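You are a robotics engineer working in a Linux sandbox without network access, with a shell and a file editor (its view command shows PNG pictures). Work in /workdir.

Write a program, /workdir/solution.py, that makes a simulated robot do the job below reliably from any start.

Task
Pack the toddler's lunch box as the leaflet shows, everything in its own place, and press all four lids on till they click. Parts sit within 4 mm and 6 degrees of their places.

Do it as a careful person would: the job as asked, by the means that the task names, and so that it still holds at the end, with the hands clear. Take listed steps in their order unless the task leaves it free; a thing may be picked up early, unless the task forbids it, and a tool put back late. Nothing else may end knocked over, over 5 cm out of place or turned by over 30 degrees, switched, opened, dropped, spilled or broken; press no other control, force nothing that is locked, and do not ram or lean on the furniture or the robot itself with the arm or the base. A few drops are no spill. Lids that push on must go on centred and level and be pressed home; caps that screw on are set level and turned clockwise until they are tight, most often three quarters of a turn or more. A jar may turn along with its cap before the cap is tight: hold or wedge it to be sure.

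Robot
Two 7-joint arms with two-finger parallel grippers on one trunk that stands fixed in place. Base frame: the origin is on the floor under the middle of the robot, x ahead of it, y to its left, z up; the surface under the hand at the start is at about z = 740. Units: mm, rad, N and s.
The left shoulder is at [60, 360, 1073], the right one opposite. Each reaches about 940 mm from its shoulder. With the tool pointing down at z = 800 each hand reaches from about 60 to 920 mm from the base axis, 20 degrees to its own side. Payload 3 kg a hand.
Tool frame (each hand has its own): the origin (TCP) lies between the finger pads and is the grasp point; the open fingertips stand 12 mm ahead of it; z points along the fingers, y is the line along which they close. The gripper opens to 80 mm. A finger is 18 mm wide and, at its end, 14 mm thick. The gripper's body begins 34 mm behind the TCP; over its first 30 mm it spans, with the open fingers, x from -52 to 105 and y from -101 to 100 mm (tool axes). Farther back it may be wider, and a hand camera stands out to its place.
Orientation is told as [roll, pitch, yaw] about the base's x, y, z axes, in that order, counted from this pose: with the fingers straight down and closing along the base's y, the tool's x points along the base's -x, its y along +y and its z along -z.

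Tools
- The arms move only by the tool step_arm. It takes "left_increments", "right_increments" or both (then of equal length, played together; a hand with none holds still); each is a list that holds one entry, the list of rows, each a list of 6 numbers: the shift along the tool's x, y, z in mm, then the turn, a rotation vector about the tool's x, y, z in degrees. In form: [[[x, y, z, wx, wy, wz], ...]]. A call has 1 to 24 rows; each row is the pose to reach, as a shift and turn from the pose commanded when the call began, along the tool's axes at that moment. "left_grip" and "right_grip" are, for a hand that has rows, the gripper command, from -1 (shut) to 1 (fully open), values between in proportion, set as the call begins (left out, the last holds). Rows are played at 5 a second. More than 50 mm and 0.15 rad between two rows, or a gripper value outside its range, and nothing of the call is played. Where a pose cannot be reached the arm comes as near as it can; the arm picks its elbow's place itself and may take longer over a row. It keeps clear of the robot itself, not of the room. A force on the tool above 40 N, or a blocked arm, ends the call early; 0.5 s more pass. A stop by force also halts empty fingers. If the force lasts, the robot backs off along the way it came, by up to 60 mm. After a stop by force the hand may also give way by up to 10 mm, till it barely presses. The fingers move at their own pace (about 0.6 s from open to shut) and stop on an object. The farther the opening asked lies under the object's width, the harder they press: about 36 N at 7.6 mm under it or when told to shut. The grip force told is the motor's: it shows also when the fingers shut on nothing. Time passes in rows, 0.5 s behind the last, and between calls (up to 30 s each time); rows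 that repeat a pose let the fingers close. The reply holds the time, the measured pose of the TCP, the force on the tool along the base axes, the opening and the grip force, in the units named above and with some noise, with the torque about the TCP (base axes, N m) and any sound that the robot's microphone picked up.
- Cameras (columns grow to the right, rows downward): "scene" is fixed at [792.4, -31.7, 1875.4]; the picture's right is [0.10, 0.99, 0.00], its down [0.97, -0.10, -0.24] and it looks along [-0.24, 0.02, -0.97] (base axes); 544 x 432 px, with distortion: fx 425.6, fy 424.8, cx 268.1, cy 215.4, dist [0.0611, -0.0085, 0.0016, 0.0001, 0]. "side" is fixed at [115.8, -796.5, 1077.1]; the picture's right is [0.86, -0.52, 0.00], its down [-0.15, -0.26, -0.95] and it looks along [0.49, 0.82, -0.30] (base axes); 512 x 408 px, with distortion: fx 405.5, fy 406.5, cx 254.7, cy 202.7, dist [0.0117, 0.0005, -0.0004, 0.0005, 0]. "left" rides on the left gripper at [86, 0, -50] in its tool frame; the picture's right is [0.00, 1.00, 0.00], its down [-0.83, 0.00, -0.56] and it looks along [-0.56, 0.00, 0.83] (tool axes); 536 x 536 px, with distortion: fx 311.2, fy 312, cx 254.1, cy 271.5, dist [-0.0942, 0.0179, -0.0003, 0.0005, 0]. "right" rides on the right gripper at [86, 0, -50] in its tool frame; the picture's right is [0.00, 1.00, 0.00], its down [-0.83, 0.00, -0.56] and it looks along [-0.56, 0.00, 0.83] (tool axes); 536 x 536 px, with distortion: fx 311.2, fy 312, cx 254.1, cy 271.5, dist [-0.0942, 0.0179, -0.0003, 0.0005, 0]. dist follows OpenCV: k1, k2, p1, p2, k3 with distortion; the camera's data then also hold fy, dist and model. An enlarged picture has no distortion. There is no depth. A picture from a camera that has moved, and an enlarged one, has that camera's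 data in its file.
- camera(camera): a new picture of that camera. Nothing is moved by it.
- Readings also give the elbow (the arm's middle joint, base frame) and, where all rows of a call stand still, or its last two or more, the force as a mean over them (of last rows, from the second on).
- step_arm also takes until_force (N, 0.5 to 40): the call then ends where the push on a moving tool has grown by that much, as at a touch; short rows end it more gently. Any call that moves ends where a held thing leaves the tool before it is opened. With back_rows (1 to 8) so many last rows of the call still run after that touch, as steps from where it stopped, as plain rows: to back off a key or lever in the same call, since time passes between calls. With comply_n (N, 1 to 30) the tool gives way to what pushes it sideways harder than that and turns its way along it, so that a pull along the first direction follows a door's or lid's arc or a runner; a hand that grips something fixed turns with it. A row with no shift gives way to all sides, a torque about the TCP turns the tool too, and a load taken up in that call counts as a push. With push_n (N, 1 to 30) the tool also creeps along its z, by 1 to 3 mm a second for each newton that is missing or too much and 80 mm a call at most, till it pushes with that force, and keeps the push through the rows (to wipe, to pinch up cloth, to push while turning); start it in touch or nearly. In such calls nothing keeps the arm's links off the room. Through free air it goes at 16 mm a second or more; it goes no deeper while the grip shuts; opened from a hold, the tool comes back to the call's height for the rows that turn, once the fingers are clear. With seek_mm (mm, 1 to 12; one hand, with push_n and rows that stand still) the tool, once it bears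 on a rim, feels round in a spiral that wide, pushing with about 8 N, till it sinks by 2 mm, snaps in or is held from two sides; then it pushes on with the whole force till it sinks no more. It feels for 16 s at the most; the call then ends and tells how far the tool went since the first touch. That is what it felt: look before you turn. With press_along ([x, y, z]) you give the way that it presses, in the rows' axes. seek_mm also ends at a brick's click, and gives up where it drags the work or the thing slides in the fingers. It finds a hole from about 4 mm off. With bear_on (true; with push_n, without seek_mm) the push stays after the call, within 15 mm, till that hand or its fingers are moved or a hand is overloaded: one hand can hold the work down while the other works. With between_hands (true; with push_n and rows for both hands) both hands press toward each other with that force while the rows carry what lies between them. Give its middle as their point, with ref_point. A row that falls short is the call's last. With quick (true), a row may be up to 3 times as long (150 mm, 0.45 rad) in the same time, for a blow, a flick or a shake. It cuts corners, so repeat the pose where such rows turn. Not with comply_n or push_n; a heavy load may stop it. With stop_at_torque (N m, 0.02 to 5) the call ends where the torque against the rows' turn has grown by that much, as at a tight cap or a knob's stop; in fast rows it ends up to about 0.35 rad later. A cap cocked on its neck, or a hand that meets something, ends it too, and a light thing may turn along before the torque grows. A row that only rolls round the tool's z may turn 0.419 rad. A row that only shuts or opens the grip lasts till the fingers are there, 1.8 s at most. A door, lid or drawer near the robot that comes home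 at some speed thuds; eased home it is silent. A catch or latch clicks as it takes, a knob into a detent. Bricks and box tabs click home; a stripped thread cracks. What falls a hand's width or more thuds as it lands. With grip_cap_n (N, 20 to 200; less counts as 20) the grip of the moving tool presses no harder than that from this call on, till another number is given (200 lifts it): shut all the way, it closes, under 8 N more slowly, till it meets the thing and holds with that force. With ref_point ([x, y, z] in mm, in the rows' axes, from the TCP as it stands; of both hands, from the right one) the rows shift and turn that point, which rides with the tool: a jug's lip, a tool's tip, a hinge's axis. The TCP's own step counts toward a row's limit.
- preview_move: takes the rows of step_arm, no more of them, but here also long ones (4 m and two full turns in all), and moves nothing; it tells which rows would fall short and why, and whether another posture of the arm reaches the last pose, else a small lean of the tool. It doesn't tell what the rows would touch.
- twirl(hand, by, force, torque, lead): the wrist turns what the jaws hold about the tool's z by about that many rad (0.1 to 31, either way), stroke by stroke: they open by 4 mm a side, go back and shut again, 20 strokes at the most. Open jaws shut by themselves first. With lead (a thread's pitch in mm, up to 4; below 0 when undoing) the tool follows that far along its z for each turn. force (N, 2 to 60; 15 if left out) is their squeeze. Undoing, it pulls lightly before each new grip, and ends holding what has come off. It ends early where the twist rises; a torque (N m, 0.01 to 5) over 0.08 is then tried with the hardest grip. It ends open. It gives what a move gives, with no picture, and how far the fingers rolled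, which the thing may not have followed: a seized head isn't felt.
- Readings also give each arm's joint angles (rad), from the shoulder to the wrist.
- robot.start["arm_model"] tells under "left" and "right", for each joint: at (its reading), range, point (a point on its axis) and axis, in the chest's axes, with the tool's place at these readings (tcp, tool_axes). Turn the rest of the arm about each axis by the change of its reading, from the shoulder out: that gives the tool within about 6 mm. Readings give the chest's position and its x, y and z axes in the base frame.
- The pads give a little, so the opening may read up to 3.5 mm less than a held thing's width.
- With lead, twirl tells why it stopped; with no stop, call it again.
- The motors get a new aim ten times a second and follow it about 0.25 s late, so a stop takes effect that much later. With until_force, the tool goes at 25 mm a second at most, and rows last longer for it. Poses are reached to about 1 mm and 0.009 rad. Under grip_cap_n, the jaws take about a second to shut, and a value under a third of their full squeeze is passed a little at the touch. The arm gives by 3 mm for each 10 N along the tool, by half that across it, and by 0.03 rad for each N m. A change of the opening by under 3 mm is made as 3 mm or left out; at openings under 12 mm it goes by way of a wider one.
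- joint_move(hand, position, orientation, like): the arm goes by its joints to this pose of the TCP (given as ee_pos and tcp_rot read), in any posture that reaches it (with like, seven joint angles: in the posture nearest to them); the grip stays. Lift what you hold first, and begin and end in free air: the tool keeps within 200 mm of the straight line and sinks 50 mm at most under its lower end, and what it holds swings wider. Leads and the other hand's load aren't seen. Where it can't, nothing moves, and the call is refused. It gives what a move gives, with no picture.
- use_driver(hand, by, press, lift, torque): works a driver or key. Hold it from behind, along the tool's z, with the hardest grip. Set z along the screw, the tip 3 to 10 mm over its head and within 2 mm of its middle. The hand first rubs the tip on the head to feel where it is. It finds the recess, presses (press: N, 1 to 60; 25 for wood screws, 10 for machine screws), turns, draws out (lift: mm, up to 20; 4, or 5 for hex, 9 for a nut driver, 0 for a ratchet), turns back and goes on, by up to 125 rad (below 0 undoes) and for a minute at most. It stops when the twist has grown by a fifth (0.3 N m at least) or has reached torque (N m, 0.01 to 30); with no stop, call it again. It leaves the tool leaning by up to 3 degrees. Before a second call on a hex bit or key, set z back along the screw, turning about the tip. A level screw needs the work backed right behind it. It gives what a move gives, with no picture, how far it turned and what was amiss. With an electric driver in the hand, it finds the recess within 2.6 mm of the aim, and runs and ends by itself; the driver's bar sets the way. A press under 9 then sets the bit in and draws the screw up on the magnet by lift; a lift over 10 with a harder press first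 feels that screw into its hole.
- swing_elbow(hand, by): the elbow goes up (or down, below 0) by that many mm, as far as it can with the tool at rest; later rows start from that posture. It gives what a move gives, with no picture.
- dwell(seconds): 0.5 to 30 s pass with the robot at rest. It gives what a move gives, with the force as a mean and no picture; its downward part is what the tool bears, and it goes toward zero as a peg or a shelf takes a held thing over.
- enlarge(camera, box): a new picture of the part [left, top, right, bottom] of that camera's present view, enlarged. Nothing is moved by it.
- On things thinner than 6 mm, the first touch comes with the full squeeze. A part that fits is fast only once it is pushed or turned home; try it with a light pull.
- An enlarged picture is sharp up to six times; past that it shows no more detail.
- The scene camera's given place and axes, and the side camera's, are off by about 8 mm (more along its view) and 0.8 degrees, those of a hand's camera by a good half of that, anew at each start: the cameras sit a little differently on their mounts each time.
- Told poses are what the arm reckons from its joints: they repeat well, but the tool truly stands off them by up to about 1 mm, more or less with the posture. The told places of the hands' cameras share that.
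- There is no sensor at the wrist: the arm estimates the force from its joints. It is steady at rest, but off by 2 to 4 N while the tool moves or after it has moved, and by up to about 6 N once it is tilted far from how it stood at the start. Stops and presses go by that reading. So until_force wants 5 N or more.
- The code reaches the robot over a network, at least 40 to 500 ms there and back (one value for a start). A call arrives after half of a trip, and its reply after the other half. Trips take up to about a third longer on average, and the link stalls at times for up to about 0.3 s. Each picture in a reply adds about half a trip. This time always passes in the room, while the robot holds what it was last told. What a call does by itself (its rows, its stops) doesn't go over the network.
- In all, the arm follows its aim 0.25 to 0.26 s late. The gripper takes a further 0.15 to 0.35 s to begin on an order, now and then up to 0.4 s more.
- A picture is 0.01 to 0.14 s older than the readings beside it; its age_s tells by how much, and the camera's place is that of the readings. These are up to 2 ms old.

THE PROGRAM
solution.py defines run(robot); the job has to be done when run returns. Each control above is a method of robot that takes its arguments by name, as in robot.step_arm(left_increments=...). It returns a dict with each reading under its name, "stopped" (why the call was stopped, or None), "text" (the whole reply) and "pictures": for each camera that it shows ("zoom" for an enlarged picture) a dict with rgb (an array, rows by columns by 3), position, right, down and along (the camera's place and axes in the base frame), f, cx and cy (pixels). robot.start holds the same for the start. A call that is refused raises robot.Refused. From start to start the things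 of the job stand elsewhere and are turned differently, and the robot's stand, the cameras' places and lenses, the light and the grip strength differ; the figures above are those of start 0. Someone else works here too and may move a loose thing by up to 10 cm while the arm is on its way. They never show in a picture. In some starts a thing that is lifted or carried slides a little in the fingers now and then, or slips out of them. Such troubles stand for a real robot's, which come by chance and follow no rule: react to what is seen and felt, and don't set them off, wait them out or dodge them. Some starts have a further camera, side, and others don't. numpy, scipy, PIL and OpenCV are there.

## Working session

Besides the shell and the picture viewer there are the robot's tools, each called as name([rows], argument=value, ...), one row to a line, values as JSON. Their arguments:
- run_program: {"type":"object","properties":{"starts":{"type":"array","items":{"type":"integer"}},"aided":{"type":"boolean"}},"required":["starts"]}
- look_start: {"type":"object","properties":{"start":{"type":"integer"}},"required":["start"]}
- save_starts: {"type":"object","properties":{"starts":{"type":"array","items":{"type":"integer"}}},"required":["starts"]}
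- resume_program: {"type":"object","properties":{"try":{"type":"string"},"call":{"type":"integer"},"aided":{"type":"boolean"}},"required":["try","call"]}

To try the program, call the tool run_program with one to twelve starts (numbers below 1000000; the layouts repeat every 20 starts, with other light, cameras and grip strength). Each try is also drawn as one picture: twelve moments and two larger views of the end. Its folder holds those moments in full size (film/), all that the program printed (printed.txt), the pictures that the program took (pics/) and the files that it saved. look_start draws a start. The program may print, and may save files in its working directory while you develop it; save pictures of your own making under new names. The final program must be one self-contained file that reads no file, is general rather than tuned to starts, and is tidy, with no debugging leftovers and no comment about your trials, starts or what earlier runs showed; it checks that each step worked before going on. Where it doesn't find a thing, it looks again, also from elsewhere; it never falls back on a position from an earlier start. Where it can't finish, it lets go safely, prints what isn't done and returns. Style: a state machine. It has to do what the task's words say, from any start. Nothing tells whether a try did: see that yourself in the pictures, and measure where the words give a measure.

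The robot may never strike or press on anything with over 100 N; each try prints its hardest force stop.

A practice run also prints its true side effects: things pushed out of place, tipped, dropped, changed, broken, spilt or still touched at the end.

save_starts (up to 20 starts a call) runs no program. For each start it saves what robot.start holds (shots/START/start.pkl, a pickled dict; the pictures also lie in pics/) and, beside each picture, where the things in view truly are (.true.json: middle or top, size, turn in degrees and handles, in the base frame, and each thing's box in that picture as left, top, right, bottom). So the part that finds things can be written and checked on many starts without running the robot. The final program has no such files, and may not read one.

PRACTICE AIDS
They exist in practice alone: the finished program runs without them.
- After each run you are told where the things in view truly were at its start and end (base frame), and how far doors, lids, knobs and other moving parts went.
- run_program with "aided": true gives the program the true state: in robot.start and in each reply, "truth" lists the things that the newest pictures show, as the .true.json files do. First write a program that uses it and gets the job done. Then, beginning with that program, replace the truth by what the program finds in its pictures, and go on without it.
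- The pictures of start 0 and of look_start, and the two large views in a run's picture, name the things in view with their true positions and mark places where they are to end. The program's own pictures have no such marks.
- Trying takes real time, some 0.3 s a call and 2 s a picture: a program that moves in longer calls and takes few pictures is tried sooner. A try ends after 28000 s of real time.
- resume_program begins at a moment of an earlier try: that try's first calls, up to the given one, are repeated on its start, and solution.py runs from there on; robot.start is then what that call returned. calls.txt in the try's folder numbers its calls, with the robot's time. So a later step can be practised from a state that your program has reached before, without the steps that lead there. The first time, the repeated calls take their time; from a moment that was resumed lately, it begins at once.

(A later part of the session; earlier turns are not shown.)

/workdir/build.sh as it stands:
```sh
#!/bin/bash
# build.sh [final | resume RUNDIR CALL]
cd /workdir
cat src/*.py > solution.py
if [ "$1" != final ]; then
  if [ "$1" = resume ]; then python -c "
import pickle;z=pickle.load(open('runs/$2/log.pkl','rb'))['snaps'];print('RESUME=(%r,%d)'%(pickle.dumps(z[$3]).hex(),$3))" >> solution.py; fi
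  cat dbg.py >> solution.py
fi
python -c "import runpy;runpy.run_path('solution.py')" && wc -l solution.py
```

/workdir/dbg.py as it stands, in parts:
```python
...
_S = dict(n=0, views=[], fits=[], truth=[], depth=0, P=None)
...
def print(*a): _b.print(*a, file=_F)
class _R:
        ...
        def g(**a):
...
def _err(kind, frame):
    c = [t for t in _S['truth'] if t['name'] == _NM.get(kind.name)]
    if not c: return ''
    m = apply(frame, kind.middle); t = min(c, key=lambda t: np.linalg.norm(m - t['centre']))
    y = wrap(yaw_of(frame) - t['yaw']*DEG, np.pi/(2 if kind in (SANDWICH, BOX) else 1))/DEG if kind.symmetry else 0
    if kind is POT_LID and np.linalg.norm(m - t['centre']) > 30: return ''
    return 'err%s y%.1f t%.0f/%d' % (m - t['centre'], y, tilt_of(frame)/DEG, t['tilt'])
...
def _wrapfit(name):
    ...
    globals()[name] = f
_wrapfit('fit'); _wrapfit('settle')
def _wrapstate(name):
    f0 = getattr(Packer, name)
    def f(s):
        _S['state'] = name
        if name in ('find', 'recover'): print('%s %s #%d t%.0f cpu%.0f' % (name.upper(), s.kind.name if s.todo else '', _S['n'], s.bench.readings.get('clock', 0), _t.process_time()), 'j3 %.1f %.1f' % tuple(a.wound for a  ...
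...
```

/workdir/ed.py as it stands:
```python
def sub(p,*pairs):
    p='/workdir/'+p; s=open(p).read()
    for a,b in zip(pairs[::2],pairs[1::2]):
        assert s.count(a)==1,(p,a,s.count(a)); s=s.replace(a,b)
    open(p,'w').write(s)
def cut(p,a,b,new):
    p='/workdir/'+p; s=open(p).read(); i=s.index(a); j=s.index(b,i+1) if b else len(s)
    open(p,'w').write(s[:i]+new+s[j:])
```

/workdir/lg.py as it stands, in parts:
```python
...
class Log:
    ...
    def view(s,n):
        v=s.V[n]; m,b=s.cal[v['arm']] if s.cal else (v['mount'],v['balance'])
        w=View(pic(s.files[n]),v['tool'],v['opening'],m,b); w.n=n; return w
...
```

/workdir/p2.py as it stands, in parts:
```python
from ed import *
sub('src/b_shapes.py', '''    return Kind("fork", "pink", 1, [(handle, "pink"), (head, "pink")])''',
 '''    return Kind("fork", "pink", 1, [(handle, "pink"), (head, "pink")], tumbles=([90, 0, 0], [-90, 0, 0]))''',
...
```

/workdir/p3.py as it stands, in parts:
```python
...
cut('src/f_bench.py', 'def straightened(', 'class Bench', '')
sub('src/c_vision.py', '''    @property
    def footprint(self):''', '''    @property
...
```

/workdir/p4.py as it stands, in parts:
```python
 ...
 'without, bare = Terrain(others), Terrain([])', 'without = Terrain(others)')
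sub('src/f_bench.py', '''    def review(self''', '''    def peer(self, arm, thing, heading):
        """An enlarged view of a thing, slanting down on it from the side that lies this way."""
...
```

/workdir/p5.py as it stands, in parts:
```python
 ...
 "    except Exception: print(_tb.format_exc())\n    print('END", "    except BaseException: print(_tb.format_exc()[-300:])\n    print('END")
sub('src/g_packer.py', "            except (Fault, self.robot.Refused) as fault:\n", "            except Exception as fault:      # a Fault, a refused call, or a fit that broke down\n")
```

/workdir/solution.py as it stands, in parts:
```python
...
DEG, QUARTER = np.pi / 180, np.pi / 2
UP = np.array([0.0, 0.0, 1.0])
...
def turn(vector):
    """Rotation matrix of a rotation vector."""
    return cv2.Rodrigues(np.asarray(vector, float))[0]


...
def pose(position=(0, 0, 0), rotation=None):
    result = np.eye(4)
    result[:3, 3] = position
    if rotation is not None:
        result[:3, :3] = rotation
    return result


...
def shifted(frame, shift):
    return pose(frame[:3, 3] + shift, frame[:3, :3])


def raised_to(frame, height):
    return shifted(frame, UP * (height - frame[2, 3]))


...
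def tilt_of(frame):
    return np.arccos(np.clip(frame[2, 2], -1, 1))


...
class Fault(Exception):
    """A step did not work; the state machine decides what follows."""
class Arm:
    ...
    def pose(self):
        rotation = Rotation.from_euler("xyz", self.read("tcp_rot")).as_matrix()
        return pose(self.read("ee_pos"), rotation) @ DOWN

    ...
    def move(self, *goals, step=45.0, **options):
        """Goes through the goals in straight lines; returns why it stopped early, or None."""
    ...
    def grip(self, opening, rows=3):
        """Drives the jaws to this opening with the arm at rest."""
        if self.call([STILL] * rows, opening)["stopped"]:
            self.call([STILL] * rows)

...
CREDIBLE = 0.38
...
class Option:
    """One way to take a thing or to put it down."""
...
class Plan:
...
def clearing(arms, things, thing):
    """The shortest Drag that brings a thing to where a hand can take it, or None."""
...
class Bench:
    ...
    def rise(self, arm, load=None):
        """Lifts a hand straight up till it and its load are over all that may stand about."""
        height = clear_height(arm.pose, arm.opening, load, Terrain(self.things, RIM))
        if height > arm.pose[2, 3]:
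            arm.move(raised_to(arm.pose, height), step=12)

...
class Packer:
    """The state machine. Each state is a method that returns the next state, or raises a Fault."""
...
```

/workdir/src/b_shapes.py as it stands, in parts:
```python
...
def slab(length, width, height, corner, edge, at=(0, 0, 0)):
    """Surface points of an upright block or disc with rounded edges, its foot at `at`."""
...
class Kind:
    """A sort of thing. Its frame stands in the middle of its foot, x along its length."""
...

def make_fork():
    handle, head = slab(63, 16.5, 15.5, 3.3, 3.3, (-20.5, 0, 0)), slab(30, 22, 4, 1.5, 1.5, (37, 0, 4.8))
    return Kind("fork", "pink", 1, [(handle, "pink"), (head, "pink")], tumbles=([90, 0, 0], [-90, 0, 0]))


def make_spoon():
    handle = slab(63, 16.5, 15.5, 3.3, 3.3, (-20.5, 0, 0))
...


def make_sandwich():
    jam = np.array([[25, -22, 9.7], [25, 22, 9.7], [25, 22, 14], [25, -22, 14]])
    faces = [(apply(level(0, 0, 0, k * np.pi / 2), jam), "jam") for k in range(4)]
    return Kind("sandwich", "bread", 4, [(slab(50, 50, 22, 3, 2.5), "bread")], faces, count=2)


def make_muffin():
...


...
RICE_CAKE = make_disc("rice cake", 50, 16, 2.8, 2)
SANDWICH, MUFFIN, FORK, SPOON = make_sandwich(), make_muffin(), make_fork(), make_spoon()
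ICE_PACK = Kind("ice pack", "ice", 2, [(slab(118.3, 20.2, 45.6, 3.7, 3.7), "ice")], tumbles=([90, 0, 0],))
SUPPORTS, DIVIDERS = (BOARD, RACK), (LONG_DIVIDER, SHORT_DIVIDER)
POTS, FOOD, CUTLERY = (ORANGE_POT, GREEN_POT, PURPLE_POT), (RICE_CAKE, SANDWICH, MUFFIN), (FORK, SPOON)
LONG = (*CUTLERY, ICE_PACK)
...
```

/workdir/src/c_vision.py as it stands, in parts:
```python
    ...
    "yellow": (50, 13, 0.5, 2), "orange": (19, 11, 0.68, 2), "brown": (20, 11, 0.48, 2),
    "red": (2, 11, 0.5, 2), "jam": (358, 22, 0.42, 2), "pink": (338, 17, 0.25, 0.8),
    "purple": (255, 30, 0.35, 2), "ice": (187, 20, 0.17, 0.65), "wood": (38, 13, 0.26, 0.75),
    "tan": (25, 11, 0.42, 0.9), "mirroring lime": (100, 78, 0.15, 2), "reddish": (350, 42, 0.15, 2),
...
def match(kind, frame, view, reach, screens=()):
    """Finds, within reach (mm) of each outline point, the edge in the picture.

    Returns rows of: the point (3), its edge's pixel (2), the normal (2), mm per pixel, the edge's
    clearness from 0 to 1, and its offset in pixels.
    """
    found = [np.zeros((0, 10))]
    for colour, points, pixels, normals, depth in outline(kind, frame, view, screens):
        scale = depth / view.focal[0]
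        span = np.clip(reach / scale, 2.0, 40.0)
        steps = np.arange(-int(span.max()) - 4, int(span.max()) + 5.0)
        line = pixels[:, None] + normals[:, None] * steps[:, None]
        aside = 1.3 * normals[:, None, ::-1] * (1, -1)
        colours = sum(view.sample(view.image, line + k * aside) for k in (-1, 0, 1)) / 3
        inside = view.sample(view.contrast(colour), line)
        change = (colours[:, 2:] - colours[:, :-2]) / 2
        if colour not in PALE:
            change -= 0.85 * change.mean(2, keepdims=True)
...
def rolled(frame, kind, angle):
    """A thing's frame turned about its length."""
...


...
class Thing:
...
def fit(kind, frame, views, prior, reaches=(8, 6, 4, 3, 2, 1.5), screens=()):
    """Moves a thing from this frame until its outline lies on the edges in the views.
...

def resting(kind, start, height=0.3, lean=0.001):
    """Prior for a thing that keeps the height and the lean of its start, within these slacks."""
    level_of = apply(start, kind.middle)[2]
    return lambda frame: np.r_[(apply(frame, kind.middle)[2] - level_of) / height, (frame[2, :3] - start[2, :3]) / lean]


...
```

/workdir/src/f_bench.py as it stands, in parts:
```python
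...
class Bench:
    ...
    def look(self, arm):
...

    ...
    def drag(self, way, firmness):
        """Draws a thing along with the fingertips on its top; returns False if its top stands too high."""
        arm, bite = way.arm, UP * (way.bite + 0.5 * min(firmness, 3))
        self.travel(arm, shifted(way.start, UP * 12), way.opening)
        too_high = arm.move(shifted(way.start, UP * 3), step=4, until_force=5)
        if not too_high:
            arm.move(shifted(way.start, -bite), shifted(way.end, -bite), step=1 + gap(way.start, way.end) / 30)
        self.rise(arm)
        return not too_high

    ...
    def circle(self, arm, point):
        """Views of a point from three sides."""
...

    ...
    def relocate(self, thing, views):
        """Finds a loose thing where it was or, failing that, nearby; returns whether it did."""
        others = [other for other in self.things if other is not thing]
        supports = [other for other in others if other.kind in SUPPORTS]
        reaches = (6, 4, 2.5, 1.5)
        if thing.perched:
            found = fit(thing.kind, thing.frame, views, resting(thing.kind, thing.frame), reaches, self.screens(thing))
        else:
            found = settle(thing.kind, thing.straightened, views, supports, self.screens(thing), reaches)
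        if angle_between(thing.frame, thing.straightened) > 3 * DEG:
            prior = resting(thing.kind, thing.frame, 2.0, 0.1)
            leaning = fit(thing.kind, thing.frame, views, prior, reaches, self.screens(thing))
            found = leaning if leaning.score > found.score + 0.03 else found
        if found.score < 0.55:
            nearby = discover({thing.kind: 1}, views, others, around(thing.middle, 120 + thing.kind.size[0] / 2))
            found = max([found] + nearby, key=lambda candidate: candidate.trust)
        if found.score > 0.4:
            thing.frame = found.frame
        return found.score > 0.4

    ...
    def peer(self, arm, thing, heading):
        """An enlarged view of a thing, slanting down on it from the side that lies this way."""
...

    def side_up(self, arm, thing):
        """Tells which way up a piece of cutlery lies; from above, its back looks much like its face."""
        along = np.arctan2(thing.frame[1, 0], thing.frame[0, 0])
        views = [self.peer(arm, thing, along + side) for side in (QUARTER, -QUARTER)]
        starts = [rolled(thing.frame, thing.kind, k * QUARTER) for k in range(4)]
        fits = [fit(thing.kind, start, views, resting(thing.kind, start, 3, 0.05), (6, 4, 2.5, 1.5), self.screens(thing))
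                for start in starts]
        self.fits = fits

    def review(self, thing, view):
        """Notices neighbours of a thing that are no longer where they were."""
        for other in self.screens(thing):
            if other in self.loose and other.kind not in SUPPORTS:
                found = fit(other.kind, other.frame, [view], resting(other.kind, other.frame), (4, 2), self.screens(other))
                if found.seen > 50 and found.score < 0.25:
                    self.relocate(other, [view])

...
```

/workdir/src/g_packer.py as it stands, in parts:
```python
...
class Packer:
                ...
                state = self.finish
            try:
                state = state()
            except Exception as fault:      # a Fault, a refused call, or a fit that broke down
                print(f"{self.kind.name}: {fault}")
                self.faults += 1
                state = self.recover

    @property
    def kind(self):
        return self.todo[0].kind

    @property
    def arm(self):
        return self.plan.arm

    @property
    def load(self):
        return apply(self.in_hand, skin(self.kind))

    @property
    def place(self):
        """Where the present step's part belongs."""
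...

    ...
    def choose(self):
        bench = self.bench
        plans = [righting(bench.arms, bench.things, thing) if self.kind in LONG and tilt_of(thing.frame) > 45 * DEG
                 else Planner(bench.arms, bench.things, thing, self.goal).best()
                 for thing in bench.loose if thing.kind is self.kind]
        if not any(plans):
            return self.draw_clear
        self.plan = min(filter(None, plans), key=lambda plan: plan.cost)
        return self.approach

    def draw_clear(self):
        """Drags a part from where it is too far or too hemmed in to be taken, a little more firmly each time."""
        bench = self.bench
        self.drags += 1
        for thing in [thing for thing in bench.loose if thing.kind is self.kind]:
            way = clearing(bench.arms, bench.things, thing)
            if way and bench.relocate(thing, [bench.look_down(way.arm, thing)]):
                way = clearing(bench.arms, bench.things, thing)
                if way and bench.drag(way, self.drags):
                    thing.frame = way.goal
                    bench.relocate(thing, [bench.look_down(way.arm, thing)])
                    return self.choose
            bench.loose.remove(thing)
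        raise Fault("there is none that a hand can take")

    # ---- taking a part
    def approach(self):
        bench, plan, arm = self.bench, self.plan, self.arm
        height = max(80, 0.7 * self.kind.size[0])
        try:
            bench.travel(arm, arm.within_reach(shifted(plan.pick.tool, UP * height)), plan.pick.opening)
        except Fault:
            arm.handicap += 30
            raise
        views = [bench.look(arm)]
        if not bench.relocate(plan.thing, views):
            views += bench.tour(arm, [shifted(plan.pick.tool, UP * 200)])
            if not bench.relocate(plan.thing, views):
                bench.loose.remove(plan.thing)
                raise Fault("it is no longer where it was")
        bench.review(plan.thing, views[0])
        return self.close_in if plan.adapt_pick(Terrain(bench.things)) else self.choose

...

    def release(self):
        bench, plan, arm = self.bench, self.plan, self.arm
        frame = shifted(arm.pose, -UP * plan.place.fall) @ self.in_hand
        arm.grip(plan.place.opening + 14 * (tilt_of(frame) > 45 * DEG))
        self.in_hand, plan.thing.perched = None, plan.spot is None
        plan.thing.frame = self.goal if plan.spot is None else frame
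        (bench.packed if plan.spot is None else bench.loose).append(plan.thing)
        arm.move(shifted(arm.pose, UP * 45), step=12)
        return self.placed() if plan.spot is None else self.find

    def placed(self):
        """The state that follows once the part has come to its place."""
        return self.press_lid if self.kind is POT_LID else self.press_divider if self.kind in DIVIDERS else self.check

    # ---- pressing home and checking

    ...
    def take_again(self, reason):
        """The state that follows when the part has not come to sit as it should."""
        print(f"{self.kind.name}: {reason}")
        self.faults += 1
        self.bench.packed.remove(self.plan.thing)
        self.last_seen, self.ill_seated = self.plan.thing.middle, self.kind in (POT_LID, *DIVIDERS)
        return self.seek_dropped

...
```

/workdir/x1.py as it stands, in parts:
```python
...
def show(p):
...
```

```bash
cd /workdir; cat > p6.py <<'EOF'
from ed import *
cut('src/b_shapes.py', 'def make_fork():', 'def make_sandwich():', '''def make_cutlery(name, colour, head):
    handle = slab(62, 16.5, 15.5, 3.3, 3.3, (-21, 0, 0))
    return Kind(name, colour, 1, [(handle, colour), (head, colour)], tumbles=([90, 0, 0],))


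''')
sub('src/b_shapes.py', 'SANDWICH, MUFFIN, FORK, SPOON = make_sandwich(), make_muffin(), make_fork(), make_spoon()\n',
'''SANDWICH, MUFFIN = make_sandwich(), make_muffin()
FORK = make_cutlery("fork", "pink", slab(29.6, 21.7, 4, 1.5, 1.5, (37, 0, 4.65)))
SPOON = make_cutlery("spoon", "red", np.vstack([circle(8.4, 3.5), circle(12, 8.7)]) * (1.18, 1, 1) + (37.3, 0, 0))
''')
sub('src/c_vision.py', '''"pink": (338, 17, 0.25, 0.8),
''', '''"pink": (338, 17, 0.25, 0.8), "warm pink": (348, 27, 0.25, 2),
''', '''        scale = depth / view.focal[0]
''', '''        if colour == "pink" and abs(frame[2, 0]) > 0.7:     # on its end, the fork is lit by what it stands on
            colour = "warm pink"
        scale = depth / view.focal[0]
''', '''    @property
    def roll(self):''', '''    @property
    def overturned(self):
        """Whether it is a long thing on its side, back or end."""
        return self.kind in LONG and tilt_of(self.frame) > 45 * DEG

    @property
    def roll(self):''', '''def resting(kind,''', '''def snugness(thing, views, screens):
    """How closely, from 0 to 1, a thing's outline lies on those of its edges that enlarged views show."""
    edges = np.vstack([match(thing.kind, thing.frame, view, 1.5, screens) for view in views])
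    return edges[:, 8] @ np.exp(-(edges[:, 9] * edges[:, 7] / 0.35) ** 2) / (edges[:, 8].sum() + 1)


def resting(kind,''')
cut('src/f_bench.py', '    def side_up(', '    def review(', '''    def side_up(self, arm, thing):
        """Finds which way up a piece of cutlery lies; from above, its back looks much like its face."""
        along, screens = np.arctan2(thing.frame[1, 0], thing.frame[0, 0]), self.screens(thing)
        views = [self.peer(arm, thing, along + side) for side in (QUARTER, -QUARTER)]
        starts = [rolled(thing.frame, thing.kind, k * QUARTER) for k in range(4)]
        fits = [fit(thing.kind, start, views, resting(thing.kind, start, 3, 0.05), (6, 4, 2.5, 1.5, 1, 0.7), screens)
                for start in starts]
        best = max(fits, key=lambda found: found.score + snugness(found, views, screens) - 0.03 * found.overturned)
        if best.score > CREDIBLE:
            thing.frame = best.frame

''')
sub('src/f_bench.py', '''        too_high = arm.move(shifted(way.start, UP * 3), step=4, until_force=5)
''', '''        too_high = (arm.move(shifted(way.start, UP * 12), step=8, until_force=8)
                    or arm.move(shifted(way.start, UP * 3), step=4, until_force=5))
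''', '        if found.score < 0.55:\n            nearby', '        if found.score < 0.55 and not thing.overturned:\n            nearby')
sub('src/g_packer.py', 'if self.kind in LONG and tilt_of(thing.frame) > 45 * DEG\n', 'if thing.overturned\n',
'''        views = [bench.look(arm)]
        if not bench.relocate(plan.thing, views):
''', '''        views = [bench.look(arm)]
        if not bench.relocate(plan.thing, views):
            if plan.thing.overturned:
                return self.take_again("it no longer lies as it did")
''', '''        self.bench.packed.remove(self.plan.thing)
''', '''        (self.bench.packed if self.plan.thing in self.bench.packed else self.bench.loose).remove(self.plan.thing)
''', '"""The state that follows when the part has not come to sit as it should."""', '"""The state that follows when the part does not sit as it should."""',
'''            way = clearing(bench.arms, bench.things, thing)
            if way and bench.relocate''', '''            way = self.drags <= self.MOST_DRAGS and clearing(bench.arms, bench.things, thing)
            if way and bench.relocate''',
'''            bench.loose.remove(thing)
        raise Fault("there is none''', '''            bench.loose.remove(thing)
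        self.drags = 0
        raise Fault("there is none''')
cut('src/g_packer.py', '    def release(self):', '    def placed(self):', '''    def release(self):
        bench, plan, arm, thing = self.bench, self.plan, self.arm, self.plan.thing
        left = Thing(self.kind, shifted(arm.pose, -UP * plan.place.fall) @ self.in_hand)
        righted = self.kind in CUTLERY and thing.overturned and not left.overturned
        arm.grip(plan.place.opening + 14 * left.overturned)
        self.in_hand, thing.perched = None, plan.spot is None
        thing.frame = self.goal if plan.spot is None else left.straightened
        (bench.packed if plan.spot is None else bench.loose).append(thing)
        arm.move(shifted(arm.pose, UP * 45), step=12)
        if righted and self.faults < 4:
            bench.side_up(arm, thing)
            self.faults += thing.overturned
        return self.placed() if plan.spot is None else self.find

''')
sub('dbg.py', "_wrapfit('fit'); _wrapfit('settle')\n", """_wrapfit('fit'); _wrapfit('settle')
_sn = snugness
def snugness(t, v, s):
    r = _sn(t, v, s); print('  SIDE %s roll %.0f %.2f+%.2f=%.2f %s' % (t.kind.name, t.roll/DEG, t.score, r, t.score + r, _err(t.kind, t.frame)[-8:])); return r
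""")
EOF
python p6.py; ./build.sh resume 031_start75 422; cat >> solution.py <<'EOF'
HOOK='''
t=[t for t in b.loose if t.kind is ICE_PACK][0]; b.loose.remove(t); _S['n']=444
P.plan=Plan(0,b.arms[1],t,np.eye(4),Option(0,None,60),None); P.find_box=P.seek_dropped; P.last_seen=t.middle; P.todo=P.todo[:1]
'''
EOF
cat > x7.py <<'EOF'
from x6 import *
for k,r,f,V,scr in D:
    o=[]
    for j in range(4):
        s=rolled(f,k,j*QUARTER); g=fit(k,s,V,resting(k,s,3,.05),(6,4,2.5,1.5,1,.7),scr); o.append('%.2f+%.2f'%(g.score,snugness(g,V,scr)))
    print(k.name,r,o)
EOF
python x7.py
```

```text
2074 solution.py
spoon 180 ['0.81+0.67', '0.65+0.65', '0.75+0.64', '0.63+0.60']
fork 0 ['0.68+0.82', '0.67+0.70', '0.71+0.57', '0.65+0.72']
spoon 0 ['0.83+0.65', '0.79+0.64', '0.77+0.67', '0.73+0.63']
fork 180 ['0.71+0.68', '0.63+0.63', '0.70+0.62', '0.64+0.71']
fork 0 ['0.81+0.76', '0.65+0.67', '0.80+0.54', '0.66+0.67']
spoon 0 ['0.87+0.73', '0.76+0.66', '0.79+0.61', '0.79+0.65']
fork 180 ['0.66+0.77', '0.63+0.58', '0.68+0.63', '0.63+0.67']
fork 0 ['0.79+0.80', '0.73+0.63', '0.78+0.54', '0.69+0.55']
spoon 0 ['0.85+0.67', '0.75+0.63', '0.79+0.59', '0.77+0.64']
fork 0 ['0.78+0.75', '0.61+0.63', '0.76+0.52', '0.69+0.64']
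spoon 0 ['0.80+0.67', '0.73+0.62', '0.75+0.58', '0.72+0.62']
```

resume_program(try="031_start75", call=444, aided=true)

```text
start 75: the program ran to its end; ended at 904 s after 26 calls; force stops 0; side effects: none; picture: runs/035_start75/film.png
truly, at the start (base frame, mm): lunch box middle [604.0, -123.0, 768.0], turned -88.0 degrees; long divider middle [801.0, 189.0, 764.0], turned -87.0 degrees; short divider middle [729.0, 185.0, 764.0], turned -87.0 degrees; short divider middle [765.0, 187.0, 764.0], turned -87.0 degrees; purple snack pot middle [531.0, -322.0, 759.0], turned 168.0 degrees; green snack pot middle [546.0, -445.0, 759.0], turned -158.0 degrees; orange snack pot middle [761.0, -137.0, 759.0], turned 88.0 degrees; sandwich square middle [476.0, 130.0, 761.0], turned -161.0 degrees; rice cake middle [578.0, 52.0, 748.0], turned 176.0 degrees; sandwich square middle [583.0, 372.0, 757.0], turned 179.0 degrees; rice cake middle [534.0, 246.0, 758.0], turned 132.0 degrees; mini muffin middle [425.0, 211.0, 760.0], turned 167.0 degrees; ice pack middle [753.0, 11.0, 763.0], turned 78.0 degrees; chunky spoon middle [444.0, -16.0, 748.0], turned 125.0 degrees; chunky fork middle [440.0, -172.0, 748.0], turned 65.0 degrees; snack pot lid middle [448.0, -303.0, 745.0], turned -91.0 degrees
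truly, at the end (base frame, mm): lunch box middle [605.0, -124.0, 768.0], turned -88.0 degrees; long divider middle [587.0, -110.0, 762.0], turned -88.0 degrees; short divider middle [588.0, -145.0, 762.0], turned -178.0 degrees; short divider middle [587.0, -75.0, 762.0], turned 2.0 degrees; purple snack pot middle [618.0, -40.0, 763.0], turned -160.0 degrees; green snack pot middle [620.0, -108.0, 763.0], turned -127.0 degrees; orange snack pot middle [624.0, -176.0, 763.0], turned 96.0 degrees; sandwich square middle [551.0, -41.0, 777.0], turned -178.0 degrees; rice cake middle [556.0, -181.0, 768.0], turned 44.0 degrees; mini muffin middle [554.0, -111.0, 764.0], turned 64.0 degrees; ice pack middle [591.0, -227.0, 767.0], turned 2.0 degrees; chunky spoon middle [669.0, -63.0, 752.0], turned -89.0 degrees; chunky fork middle [674.0, -180.0, 752.0], turned -89.0 degrees; snack pot lid middle [620.0, -108.0, 781.0], turned -76.0 degrees; snack pot lid middle [619.0, -40.0, 782.0], turned -53.0 degrees; snack pot lid middle [624.0, -176.0, 782.0], turned -146.0 degrees
```

```bash
cd /workdir; cut -c1-180 runs/035_start75/dbg.txt | tail -50
```

```text
  SEEK [(array([749.9,   1.6, 762.6]), 's0.99', False, 'err[-0.1 -0.4 -0.4] y0.1 t0/0')] find
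FIND ice pack #451 t866 cpu2 j3 0.3 0.4
  plan right c20 at[749.9   1.6 762.6] pick t0 c0 o39 l0.0 g(0,p0) place z809 fall19 
    relocate ice pack v453 s1.00 n89 d[-0.3  0.2  0.1] a0.0 err[-0.4 -0.1 -0.3] y0.1 t0/0
    close_in ice pack v455 s1.00 n89 d[-0.   0.3 -0.1] a0.0 err[-0.4  0.2 -0.3] y0.1 t0/0
    grasp #458 w19.5/28.4
    load_in_hand ice pack v461 s0.93 n66 d[-1.   0.8 -0.5] a0.2 err[-0.7  1.1  0.4] y-0.0 t0/0
    follow_box lunch box v461 s0.71 n91 d[ 0.3  1.  -0.2] a0.1 err[-0.4  1.  -0.8] y-0.1 t0/0
    lower #465 d[0.1 0.4 0.5] w19.5/28.6
    follow_box lunch box v469 s0.99 n165 d[-0.1 -0.3 -0.1] a0.1 err[-0.5  0.7 -0.7] y-0.2 t0/0
    measure ice pack v469 s0.92 n69 d[ 0.4  0.5 -0.1] a0.2 err[-0.8  0.7 -0.3] y-0.4 t0/0
    CHECK off[0.4 0.5 0. ] TRUE-err[-0.4 -0.6 -0.2] y0.0 t0/0
FIND  #469 t900 cpu3 j3 0.3 0.0
The lunch box is packed and shut.
END #470 t904 cpu3
```

```bash
cd /workdir; cat > hk3.txt <<'EOF'

_done=set(); _carry0=Packer.carry; _rng=np.random.default_rng()
def carry(s):
    if s.kind in LONG and s.kind not in _done:
        _done.add(s.kind); a=s.arm; s.bench.rise(a,s.load); ax=(a.pose@s.in_hand)[:3,0]*_rng.choice([-1,1])
        g=pose(a.pose[:3,3]+UP*(12 if s.kind is ICE_PACK else 32), turn(ax*(17 if s.kind is ICE_PACK else 38)*DEG)@a.pose[:3,:3]); h=a.pose
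        a.move(raised_to(h,g[2,3])); a.move(g); a.grip(60); a.move(raised_to(h,g[2,3])); print('SABOTAGE')
    return _carry0(s)
Packer.carry=carry
EOF
./build.sh; cat hk3.txt >> solution.py
```

```text
2073 solution.py
```

run_program(starts=[83,89,91,92,94,95], aided=true)

```text
start 83: the program ran to its end; ended at 1266 s after 680 calls; force stops 0; side effects: lunch spoon on the floor; picture: runs/036_start83/film.png
truly, at the start (base frame, mm): lunch box middle [645.0, -50.0, 768.0], turned -90.0 degrees; long divider middle [845.0, 220.0, 764.0], turned -89.0 degrees; short divider middle [773.0, 218.0, 764.0], turned -89.0 degrees; short divider middle [809.0, 219.0, 764.0], turned -89.0 degrees; purple snack pot middle [508.0, -259.0, 759.0], turned -78.0 degrees; green snack pot middle [559.0, -379.0, 759.0], turned -61.0 degrees; orange snack pot middle [597.0, -272.0, 759.0], turned -96.0 degrees; sandwich square middle [605.0, 449.0, 751.0], turned 128.0 degrees; rice cake middle [491.0, 172.0, 754.0], turned 69.0 degrees; sandwich square middle [488.0, 98.0, 756.0], turned -172.0 degrees; rice cake middle [593.0, 257.0, 758.0], turned 103.0 degrees; mini muffin middle [472.0, 272.0, 762.0], turned 46.0 degrees; ice pack middle [825.0, 57.0, 763.0], turned -2.0 degrees; chunky spoon middle [482.0, -19.0, 748.0], turned -40.0 degrees; chunky fork middle [513.0, -135.0, 748.0], turned -85.0 degrees; snack pot lid middle [818.0, -102.0, 745.0], turned -143.0 degrees
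truly, at the end (base frame, mm): lunch box middle [647.0, -50.0, 768.0], turned -90.0 degrees; long divider middle [628.0, -36.0, 762.0], turned -90.0 degrees; short divider middle [628.0, -70.0, 762.0], turned 0.0 degrees; short divider middle [628.0, -1.0, 762.0], turned 0.0 degrees; purple snack pot middle [661.0, 34.0, 763.0], turned -63.0 degrees; green snack pot middle [662.0, -35.0, 763.0], turned -30.0 degrees; orange snack pot middle [664.0, -104.0, 763.0], turned -82.0 degrees; sandwich square middle [595.0, 33.0, 755.0], turned 90.0 degrees; rice cake middle [595.0, -105.0, 768.0], turned 50.0 degrees; sandwich square middle [595.0, 33.0, 777.0], turned -90.0 degrees; rice cake middle [596.0, -106.0, 752.0], turned 134.0 degrees; mini muffin middle [596.0, -35.0, 764.0], turned -17.0 degrees; ice pack middle [825.0, 57.0, 763.0], turned -2.0 degrees; chunky spoon middle [259.0, -103.0, 8.0], turned -177.0 degrees; chunky fork middle [713.0, -108.0, 752.0], turned -90.0 degrees; snack pot lid middle [661.0, 35.0, 782.0], turned 128.0 degrees

start 89: the program ran to its end; ended at 1245 s after 679 calls; force stops 0; side effects: none; picture: runs/036_start89/film.png
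truly, at the start (base frame, mm): lunch box middle [594.0, -94.0, 768.0], turned -87.0 degrees; long divider middle [765.0, 179.0, 764.0], turned -66.0 degrees; short divider middle [700.0, 150.0, 764.0], turned -66.0 degrees; short divider middle [732.0, 165.0, 764.0], turned -66.0 degrees; purple snack pot middle [601.0, -426.0, 759.0], turned -51.0 degrees; green snack pot middle [505.0, -567.0, 759.0], turned -164.0 degrees; orange snack pot middle [611.0, -272.0, 759.0], turned 31.0 degrees; sandwich square middle [441.0, 289.0, 758.0], turned -142.0 degrees; rice cake middle [432.0, 193.0, 754.0], turned 151.0 degrees; sandwich square middle [670.0, 349.0, 751.0], turned 34.0 degrees; rice cake middle [570.0, 179.0, 758.0], turned -96.0 degrees; mini muffin middle [469.0, 74.0, 770.0], turned 76.0 degrees; ice pack middle [757.0, -166.0, 763.0], turned 145.0 degrees; chunky spoon middle [440.0, -28.0, 748.0], turned -93.0 degrees; chunky fork middle [465.0, -178.0, 748.0], turned -91.0 degrees; snack pot lid middle [481.0, -296.0, 745.0], turned -76.0 degrees
truly, at the end (base frame, mm): lunch box middle [597.0, -94.0, 768.0], turned -87.0 degrees; long divider middle [578.0, -81.0, 762.0], turned -87.0 degrees; short divider middle [579.0, -115.0, 762.0], turned -177.0 degrees; short divider middle [576.0, -46.0, 762.0], turned 3.0 degrees; purple snack pot middle [608.0, -11.0, 763.0], turned -19.0 degrees; green snack pot middle [611.0, -79.0, 763.0], turned -101.0 degrees; orange snack pot middle [615.0, -146.0, 763.0], turned 34.0 degrees; sandwich square middle [541.0, -14.0, 777.0], turned -177.0 degrees; rice cake middle [548.0, -152.0, 768.0], turned 9.0 degrees; sandwich square middle [541.0, -15.0, 755.0], turned 3.0 degrees; rice cake middle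 [548.0, -152.0, 752.0], turned 177.0 degrees; mini muffin middle [545.0, -83.0, 764.0], turned 20.0 degrees; ice pack middle [583.0, -199.0, 767.0], turned -177.0 degrees; chunky spoon middle [660.0, -31.0, 752.0], turned -87.0 degrees; chunky fork middle [665.0, -149.0, 752.0], turned -88.0 degrees; snack pot lid middle [615.0, -146.0, 781.0], turned -77.0 degrees

start 91: the program ran to its end; ended at 1377 s after 695 calls; force stops 0; side effects: none; picture: runs/036_start91/film.png
truly, at the start (base frame, mm): lunch box middle [649.0, -92.0, 768.0], turned -90.0 degrees; long divider middle [827.0, 202.0, 764.0], turned -91.0 degrees; short divider middle [755.0, 203.0, 764.0], turned -91.0 degrees; short divider middle [791.0, 202.0, 764.0], turned -91.0 degrees; purple snack pot middle [546.0, -547.0, 759.0], turned 98.0 degrees; green snack pot middle [703.0, -273.0, 759.0], turned -24.0 degrees; orange snack pot middle [583.0, -262.0, 759.0], turned 112.0 degrees; sandwich square middle [484.0, 309.0, 757.0], turned -53.0 degrees; rice cake middle [492.0, 189.0, 756.0], turned -142.0 degrees; sandwich square middle [617.0, 384.0, 751.0], turned -129.0 degrees; rice cake middle [507.0, 108.0, 758.0], turned -90.0 degrees; mini muffin middle [648.0, 209.0, 770.0], turned -148.0 degrees; ice pack middle [821.0, -122.0, 763.0], turned -111.0 degrees; chunky spoon middle [481.0, -62.0, 748.0], turned 65.0 degrees; chunky fork middle [499.0, -217.0, 748.0], turned -95.0 degrees; snack pot lid middle [673.0, -444.0, 745.0], turned 169.0 degrees
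truly, at the end (base frame, mm): lunch box middle [654.0, -90.0, 768.0], turned -90.0 degrees; long divider middle [635.0, -75.0, 762.0], turned -90.0 degrees; short divider middle [635.0, -110.0, 762.0], turned 0.0 degrees; short divider middle [635.0, -41.0, 762.0], turned 0.0 degrees; purple snack pot middle [670.0, -7.0, 763.0], turned 143.0 degrees; green snack pot middle [669.0, -76.0, 763.0], turned -9.0 degrees; orange snack pot middle [670.0, -144.0, 763.0], turned 112.0 degrees; sandwich square middle [603.0, -7.0, 777.0], turned -90.0 degrees; rice cake middle [602.0, -147.0, 768.0], turned -154.0 degrees; sandwich square middle [602.0, -7.0, 755.0], turned 180.0 degrees; rice cake middle [602.0, -145.0, 752.0], turned -142.0 degrees; mini muffin middle [602.0, -75.0, 764.0], turned -119.0 degrees; ice pack middle [634.0, -193.0, 767.0], turned 179.0 degrees; chunky spoon middle [721.0, -33.0, 752.0], turned -91.0 degrees; chunky fork middle [719.0, -150.0, 752.0], turned -90.0 degrees; snack pot lid middle [670.0, -7.0, 782.0], turned -146.0 degrees

start 92: the program ran to its end; ended at 1234 s after 643 calls; force stops 0; side effects: none; picture: runs/036_start92/film.png
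truly, at the start (base frame, mm): lunch box middle [619.0, 64.0, 768.0], turned -88.0 degrees; long divider middle [747.0, 359.0, 764.0], turned -81.0 degrees; short divider middle [676.0, 348.0, 764.0], turned -81.0 degrees; short divider middle [711.0, 354.0, 764.0], turned -81.0 degrees; purple snack pot middle [668.0, -231.0, 759.0], turned 160.0 degrees; green snack pot middle [441.0, -222.0, 759.0], turned 115.0 degrees; orange snack pot middle [780.0, -98.0, 759.0], turned -44.0 degrees; sandwich square middle [428.0, 156.0, 751.0], turned 104.0 degrees; rice cake middle [415.0, 394.0, 748.0], turned -171.0 degrees; sandwich square middle [581.0, 488.0, 758.0], turned -39.0 degrees; rice cake middle [468.0, 309.0, 758.0], turned -48.0 degrees; mini muffin middle [792.0, 125.0, 760.0], turned -173.0 degrees; ice pack middle [735.0, 50.0, 763.0], turned -90.0 degrees; chunky spoon middle [453.0, 79.0, 748.0], turned -11.0 degrees; chunky fork middle [491.0, -11.0, 748.0], turned -91.0 degrees; snack pot lid middle [463.0, -111.0, 745.0], turned -90.0 degrees
truly, at the end (base frame, mm): lunch box middle [623.0, 66.0, 768.0], turned -88.0 degrees; long divider middle [605.0, 80.0, 762.0], turned -88.0 degrees; short divider middle [607.0, 46.0, 762.0], turned 2.0 degrees; short divider middle [604.0, 115.0, 762.0], turned 2.0 degrees; purple snack pot middle [637.0, 150.0, 763.0], turned -168.0 degrees; green snack pot middle [639.0, 82.0, 763.0], turned 132.0 degrees; orange snack pot middle [641.0, 14.0, 763.0], turned -27.0 degrees; sandwich square middle [570.0, 148.0, 755.0], turned 92.0 degrees; rice cake middle [574.0, 10.0, 768.0], turned -169.0 degrees; sandwich square middle [570.0, 147.0, 777.0], turned -178.0 degrees; rice cake middle [574.0, 10.0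, 752.0], turned -32.0 degrees; mini muffin middle [572.0, 79.0, 764.0], turned -172.0 degrees; ice pack middle [609.0, -37.0, 767.0], turned 2.0 degrees; chunky spoon middle [687.0, 129.0, 752.0], turned -88.0 degrees; chunky fork middle [693.0, 11.0, 752.0], turned -88.0 degrees; snack pot lid middle [641.0, 14.0, 782.0], turned -90.0 degrees

start 94: the program ran to its end; ended at 997 s after 557 calls; force stops 0; side effects: none; picture: runs/036_start94/film.png
truly, at the start (base frame, mm): lunch box middle [695.0, 0.0, 768.0], turned -90.0 degrees; long divider middle [880.0, 234.0, 764.0], turned -95.0 degrees; short divider middle [808.0, 240.0, 764.0], turned -95.0 degrees; short divider middle [844.0, 237.0, 764.0], turned -95.0 degrees; purple snack pot middle [582.0, -520.0, 759.0], turned -142.0 degrees; green snack pot middle [680.0, -402.0, 759.0], turned 15.0 degrees; orange snack pot middle [880.0, -108.0, 759.0], turned -176.0 degrees; sandwich square middle [830.0, 442.0, 751.0], turned 31.0 degrees; rice cake middle [633.0, 194.0, 758.0], turned 57.0 degrees; sandwich square middle [585.0, 381.0, 761.0], turned -93.0 degrees; rice cake middle [535.0, 201.0, 753.0], turned 176.0 degrees; mini muffin middle [510.0, 295.0, 760.0], turned 73.0 degrees; ice pack middle [859.0, 40.0, 763.0], turned 27.0 degrees; chunky spoon middle [551.0, 87.0, 748.0], turned 90.0 degrees; chunky fork middle [567.0, -63.0, 748.0], turned -110.0 degrees; snack pot lid middle [590.0, -178.0, 745.0], turned -71.0 degrees
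truly, at the end (base frame, mm): lunch box middle [701.0, 3.0, 768.0], turned -90.0 degrees; long divider middle [683.0, 16.0, 762.0], turned -90.0 degrees; short divider middle [683.0, -18.0, 762.0], turned 0.0 degrees; short divider middle [683.0, 51.0, 762.0], turned 0.0 degrees; purple snack pot middle [715.0, 85.0, 763.0], turned -97.0 degrees; green snack pot middle [717.0, 18.0, 763.0], turned 46.0 degrees; orange snack pot middle [717.0, -51.0, 763.0], turned -130.0 degrees; sandwich square middle [649.0, 85.0, 755.0], turned 0.0 degrees; rice cake middle [649.0, -52.0, 752.0], turned 102.0 degrees; sandwich square middle [648.0, 86.0, 777.0], turned -180.0 degrees; rice cake middle [649.0, -52.0, 768.0], turned 161.0 degrees; mini muffin middle [649.0, 17.0, 764.0], turned 119.0 degrees; ice pack middle [683.0, -101.0, 767.0], turned 0.0 degrees; chunky spoon middle [768.0, 61.0, 752.0], turned -89.0 degrees; chunky fork middle [768.0, -55.0, 752.0], turned -90.0 degrees; snack pot lid middle [717.0, 18.0, 781.0], turned -56.0 degrees

start 95: the program ran to its end; ended at 1084 s after 556 calls; force stops 0; side effects: none; picture: runs/036_start95/film.png
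truly, at the start (base frame, mm): lunch box middle [604.0, -123.0, 768.0], turned -88.0 degrees; long divider middle [801.0, 189.0, 764.0], turned -87.0 degrees; short divider middle [729.0, 185.0, 764.0], turned -87.0 degrees; short divider middle [765.0, 187.0, 764.0], turned -87.0 degrees; purple snack pot middle [531.0, -322.0, 759.0], turned 168.0 degrees; green snack pot middle [546.0, -445.0, 759.0], turned -158.0 degrees; orange snack pot middle [761.0, -137.0, 759.0], turned 88.0 degrees; sandwich square middle [476.0, 130.0, 761.0], turned -161.0 degrees; rice cake middle [578.0, 52.0, 748.0], turned 176.0 degrees; sandwich square middle [583.0, 372.0, 757.0], turned 179.0 degrees; rice cake middle [534.0, 246.0, 758.0], turned 132.0 degrees; mini muffin middle [425.0, 211.0, 760.0], turned 167.0 degrees; ice pack middle [753.0, 11.0, 763.0], turned 78.0 degrees; chunky spoon middle [444.0, -16.0, 748.0], turned 125.0 degrees; chunky fork middle [440.0, -172.0, 748.0], turned 65.0 degrees; snack pot lid middle [448.0, -303.0, 745.0], turned -91.0 degrees
truly, at the end (base frame, mm): lunch box middle [604.0, -124.0, 768.0], turned -88.0 degrees; long divider middle [586.0, -111.0, 762.0], turned -88.0 degrees; short divider middle [587.0, -145.0, 762.0], turned -178.0 degrees; short divider middle [585.0, -76.0, 762.0], turned 2.0 degrees; purple snack pot middle [616.0, -40.0, 763.0], turned -160.0 degrees; green snack pot middle [619.0, -109.0, 763.0], turned -126.0 degrees; orange snack pot middle [622.0, -177.0, 763.0], turned 91.0 degrees; sandwich square middle [550.0, -43.0, 755.0], turned -178.0 degrees; rice cake middle [555.0, -180.0, 752.0], turned 99.0 degrees; sandwich square middle [550.0, -42.0, 777.0], turned -178.0 degrees; rice cake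 middle [555.0, -180.0, 768.0], turned 161.0 degrees; mini muffin middle [552.0, -112.0, 764.0], turned 64.0 degrees; ice pack middle [753.0, 11.0, 763.0], turned 78.0 degrees; chunky spoon middle [444.0, -16.0, 748.0], turned 125.0 degrees; chunky fork middle [134.0, -112.0, 54.0], turned -126.0 degrees; snack pot lid middle [620.0, -109.0, 782.0], turned -76.0 degrees
```

```bash
cd /workdir; python rep.py 036 | cut -c1-150
```

```text
== 036_start83 ['END #680 t1266 cpu83']
  muffin: via [580.  180.  749.6]
  SABOTAGE
  fork: it did not come up with the hand
  SEEK [(array([ 543.4, -127.7,  747.6]), 's0.75', False, 'err[ 0.4  0.3 -0.4] y4.1 t179/180')] find
  DRAWN CLEAR
  fork: via [580.1 279.9 765.1]
  fork: via [574.5 194.5 801.6]
  fork: via [580.1 279.9 749.6]
  spoon: #477 l [455.3   2.8 857. ] F[-0.3 -0.8 -1.6] w60.1/0.0  ['heard: thud']
  SABOTAGE
  spoon: it did not come up with the hand
  SEEK [] find
  spoon: there is none that a hand can take
  Not done: spoon, ice pack, box lid
== 036_start89 ['END #679 t1245 cpu98']
  orange pot: off[6.1 4.  0. ] TRUE-err[-5.7 -3.6  0. ] y0.0 t0/0
  NUDGE check
  pot lid: the right hand was stopped on its way: stopped in row 5 (right hand): the held thing left the tool; the commanded pose is
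  SEEK [(array([ 429.1, -480.8,  746.4]), 's0.64', False, ''), (array([ 483.2, -348.5,  745.7]), 's0.90', False, ''), (array([ 611.1, -148.1,  782.1])
  SABOTAGE
  fork: it did not come up with the hand
  SEEK [(array([ 448.5, -180. ,  750.7]), 's0.84', True, 'err[-1.5  0.   0.7] y1.6 t90/90')] find
  fork: via [527.8 139.9 760.8]
  fork: via [520.  212.2 802. ]
  fork: via [520.1 219.9 750. ]
  SABOTAGE
  spoon: it did not come up with the hand
  SEEK [(array([425.9, -35.5, 748. ]), 's0.80', False, 'err[-1.1 -0.5 -0. ] y-0.3 t0/0')] find
  NUDGE check
  SABOTAGE
  ice pack: it did not come up with the hand
  SEEK [(array([ 769.7, -133.3,  750. ]), 's0.89', True, 'err[-1.3  0.7 -0. ] y0.4 t89/90')] find
  ice pack: via [542.8 140.  760.1]
  ice pack: via [ 782.8 -100.   799.1]
  ice pack: #592 l [531.3 123.7 873. ] F[ 1.6  2.3 -0.9] w35.8/0.0 row 4 (left hand): the held thing left the tool; the commanded p ['heard: thud']
  ice pack: the left hand was stopped on its way: stopped in row 4 (left hand): the held thing left the tool; the commanded pose is 
  SEEK [(array([515.9, 137.1, 760.3]), 's0.91', True, 'err[-2.1  0.1  0.3] y0.1 t88/90')] find
  ice pack: via [ 617.2 -320.   799.1]
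  ice pack: via [ 640. -320.  740.]
== 036_start91 ['END #695 t1376 cpu117']
  SABOTAGE
  fork: it did not come up with the hand
  SEEK [(array([ 530.5, -236.2,  750.3]), 's0.79', True, 'err[-0.5  0.8  0.3] y1.4 t90/90')] find
  fork: via [587.8 179.9 760.8]
  fork: via [580.  172.2 802. ]
  fork: via [580.1 179.9 750. ]
  spoon: #455 l [473.  -76.6 858.2] F[ 0.4 -2.  -0.8] w60.0/0.0  ['heard: thud']
  SABOTAGE
  spoon: it did not come up with the hand
  SEEK [(array([532.3, -99.2, 750.7]), 's0.68', True, 'err[-0.7 -0.2  0.7] y1.6 t91/90')] find
  DRAWN CLEAR
  spoon: via [580.3 187.8 762. ]
  spoon: via [580.  172.2 802. ]
  spoon: via [580.2 179.8 750. ]
  ice pack: #576 r [ 814.  -139.2  863.7] F[ 0.1  0.4 -1.9] w19.8/20.6  ['right hand out of reach, approached as far as the arm can: row 2 (row 2: the
  SABOTAGE
  ice pack: it did not come up with the hand
  SEEK [(array([ 772.4, -100. ,  749.1]), 's0.97', True, 'err[-0.6  0.  -0.9] y0.6 t90/90')] find
  DRAWN CLEAR
  ice pack: via [602.8 180.  760.1]
  ice pack: via [842.8   0.  799.1]
  ice pack: via [580. 180. 750.]
  box lid: off[3.3 2.2 0. ]
== 036_start92 ['END #643 t1234 cpu84']
  SABOTAGE
  fork: it did not come up with the hand
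  SEEK [(array([474.1,   8.4, 748.3]), 's0.90', False, 'err[ 0.1 -0.6  0.3] y-31.6 t180/180')] find
  fork: via [540.1 299.9 765.7]
  fork: via [540.  387.8 802.2]
  fork: via [540.1 379.9 750.2]
  SABOTAGE
  spoon: it did not come up with the hand
  SEEK [(array([467.8,  97.8, 748.2]), 's0.75', True, 'err[ 0.8 -0.2  0.2] y-2.2 t179/180')] find
  spoon: via [540.2 379.8 765.7]
  spoon: via [780.  -72.2 792. ]
  spoon: via [ 640.2 -140.2  740. ]
  spoon: off[-2.2 -2.1  0. ] TRUE-err[ 2.4  1.  -0.2] y0.0 t0/0
  NUDGE check
  DRAWN CLEAR
  SABOTAGE
  ice pack: it did not come up with the hand
  SEEK [(array([719. , 130.2, 762.7]), 's0.80', False, 'err[ 0.  -0.8 -0.3] y-0.6 t0/0')] find
  DRAWN CLEAR
  box lid: off[1.7 2.4 0. ]
== 036_start94 ['END #557 t997 cpu56']
  pot lid: off[2.2 1.8 0. ] TRUE-err[-2.5 -2.5  1.1] y0.0 t0/0
  NUDGE check
  SABOTAGE
  fork: it did not come up with the hand
  SEEK [(array([569.7, -67.6, 750.6]), 's0.80', True, 'err[-0.3 -0.6  0.6] y-1.5 t90/90')] find
  fork: via [632.2 260.  802.2]
  fork: via [640.1 339.9 750.2]
  SABOTAGE
  spoon: it did not come up with the hand
  SEEK [(array([515.8,  70.6, 748.4]), 's0.85', False, 'err[ 1.8 -0.4  0.4] y0.1 t1/0')] find
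  SABOTAGE
  ice pack: it did not come up with the hand
  SEEK [(array([859. ,  22.9, 762.8]), 's0.99', False, 'err[ 1.   0.9 -0.2] y-0.4 t0/0')] find
  box lid: off[2.8 3.1 0. ]
== 036_start95 ['END #556 t1084 cpu51']
  rice cake: it is not under the hand
  fork: #352 r [ 432.1 -187.2  858.2] F[-1.1  0.2  0. ] w60.1/0.2  ['heard: thud, thud, thud']
  SABOTAGE
  fork: it did not come up with the hand
  SEEK [] find
  fork: there is none that a hand can take
  Not done: fork, spoon, ice pack, box lid
```

```bash
cd /workdir; cp -r src bak/src_2150; ./build.sh
```

```text
2073 solution.py
```

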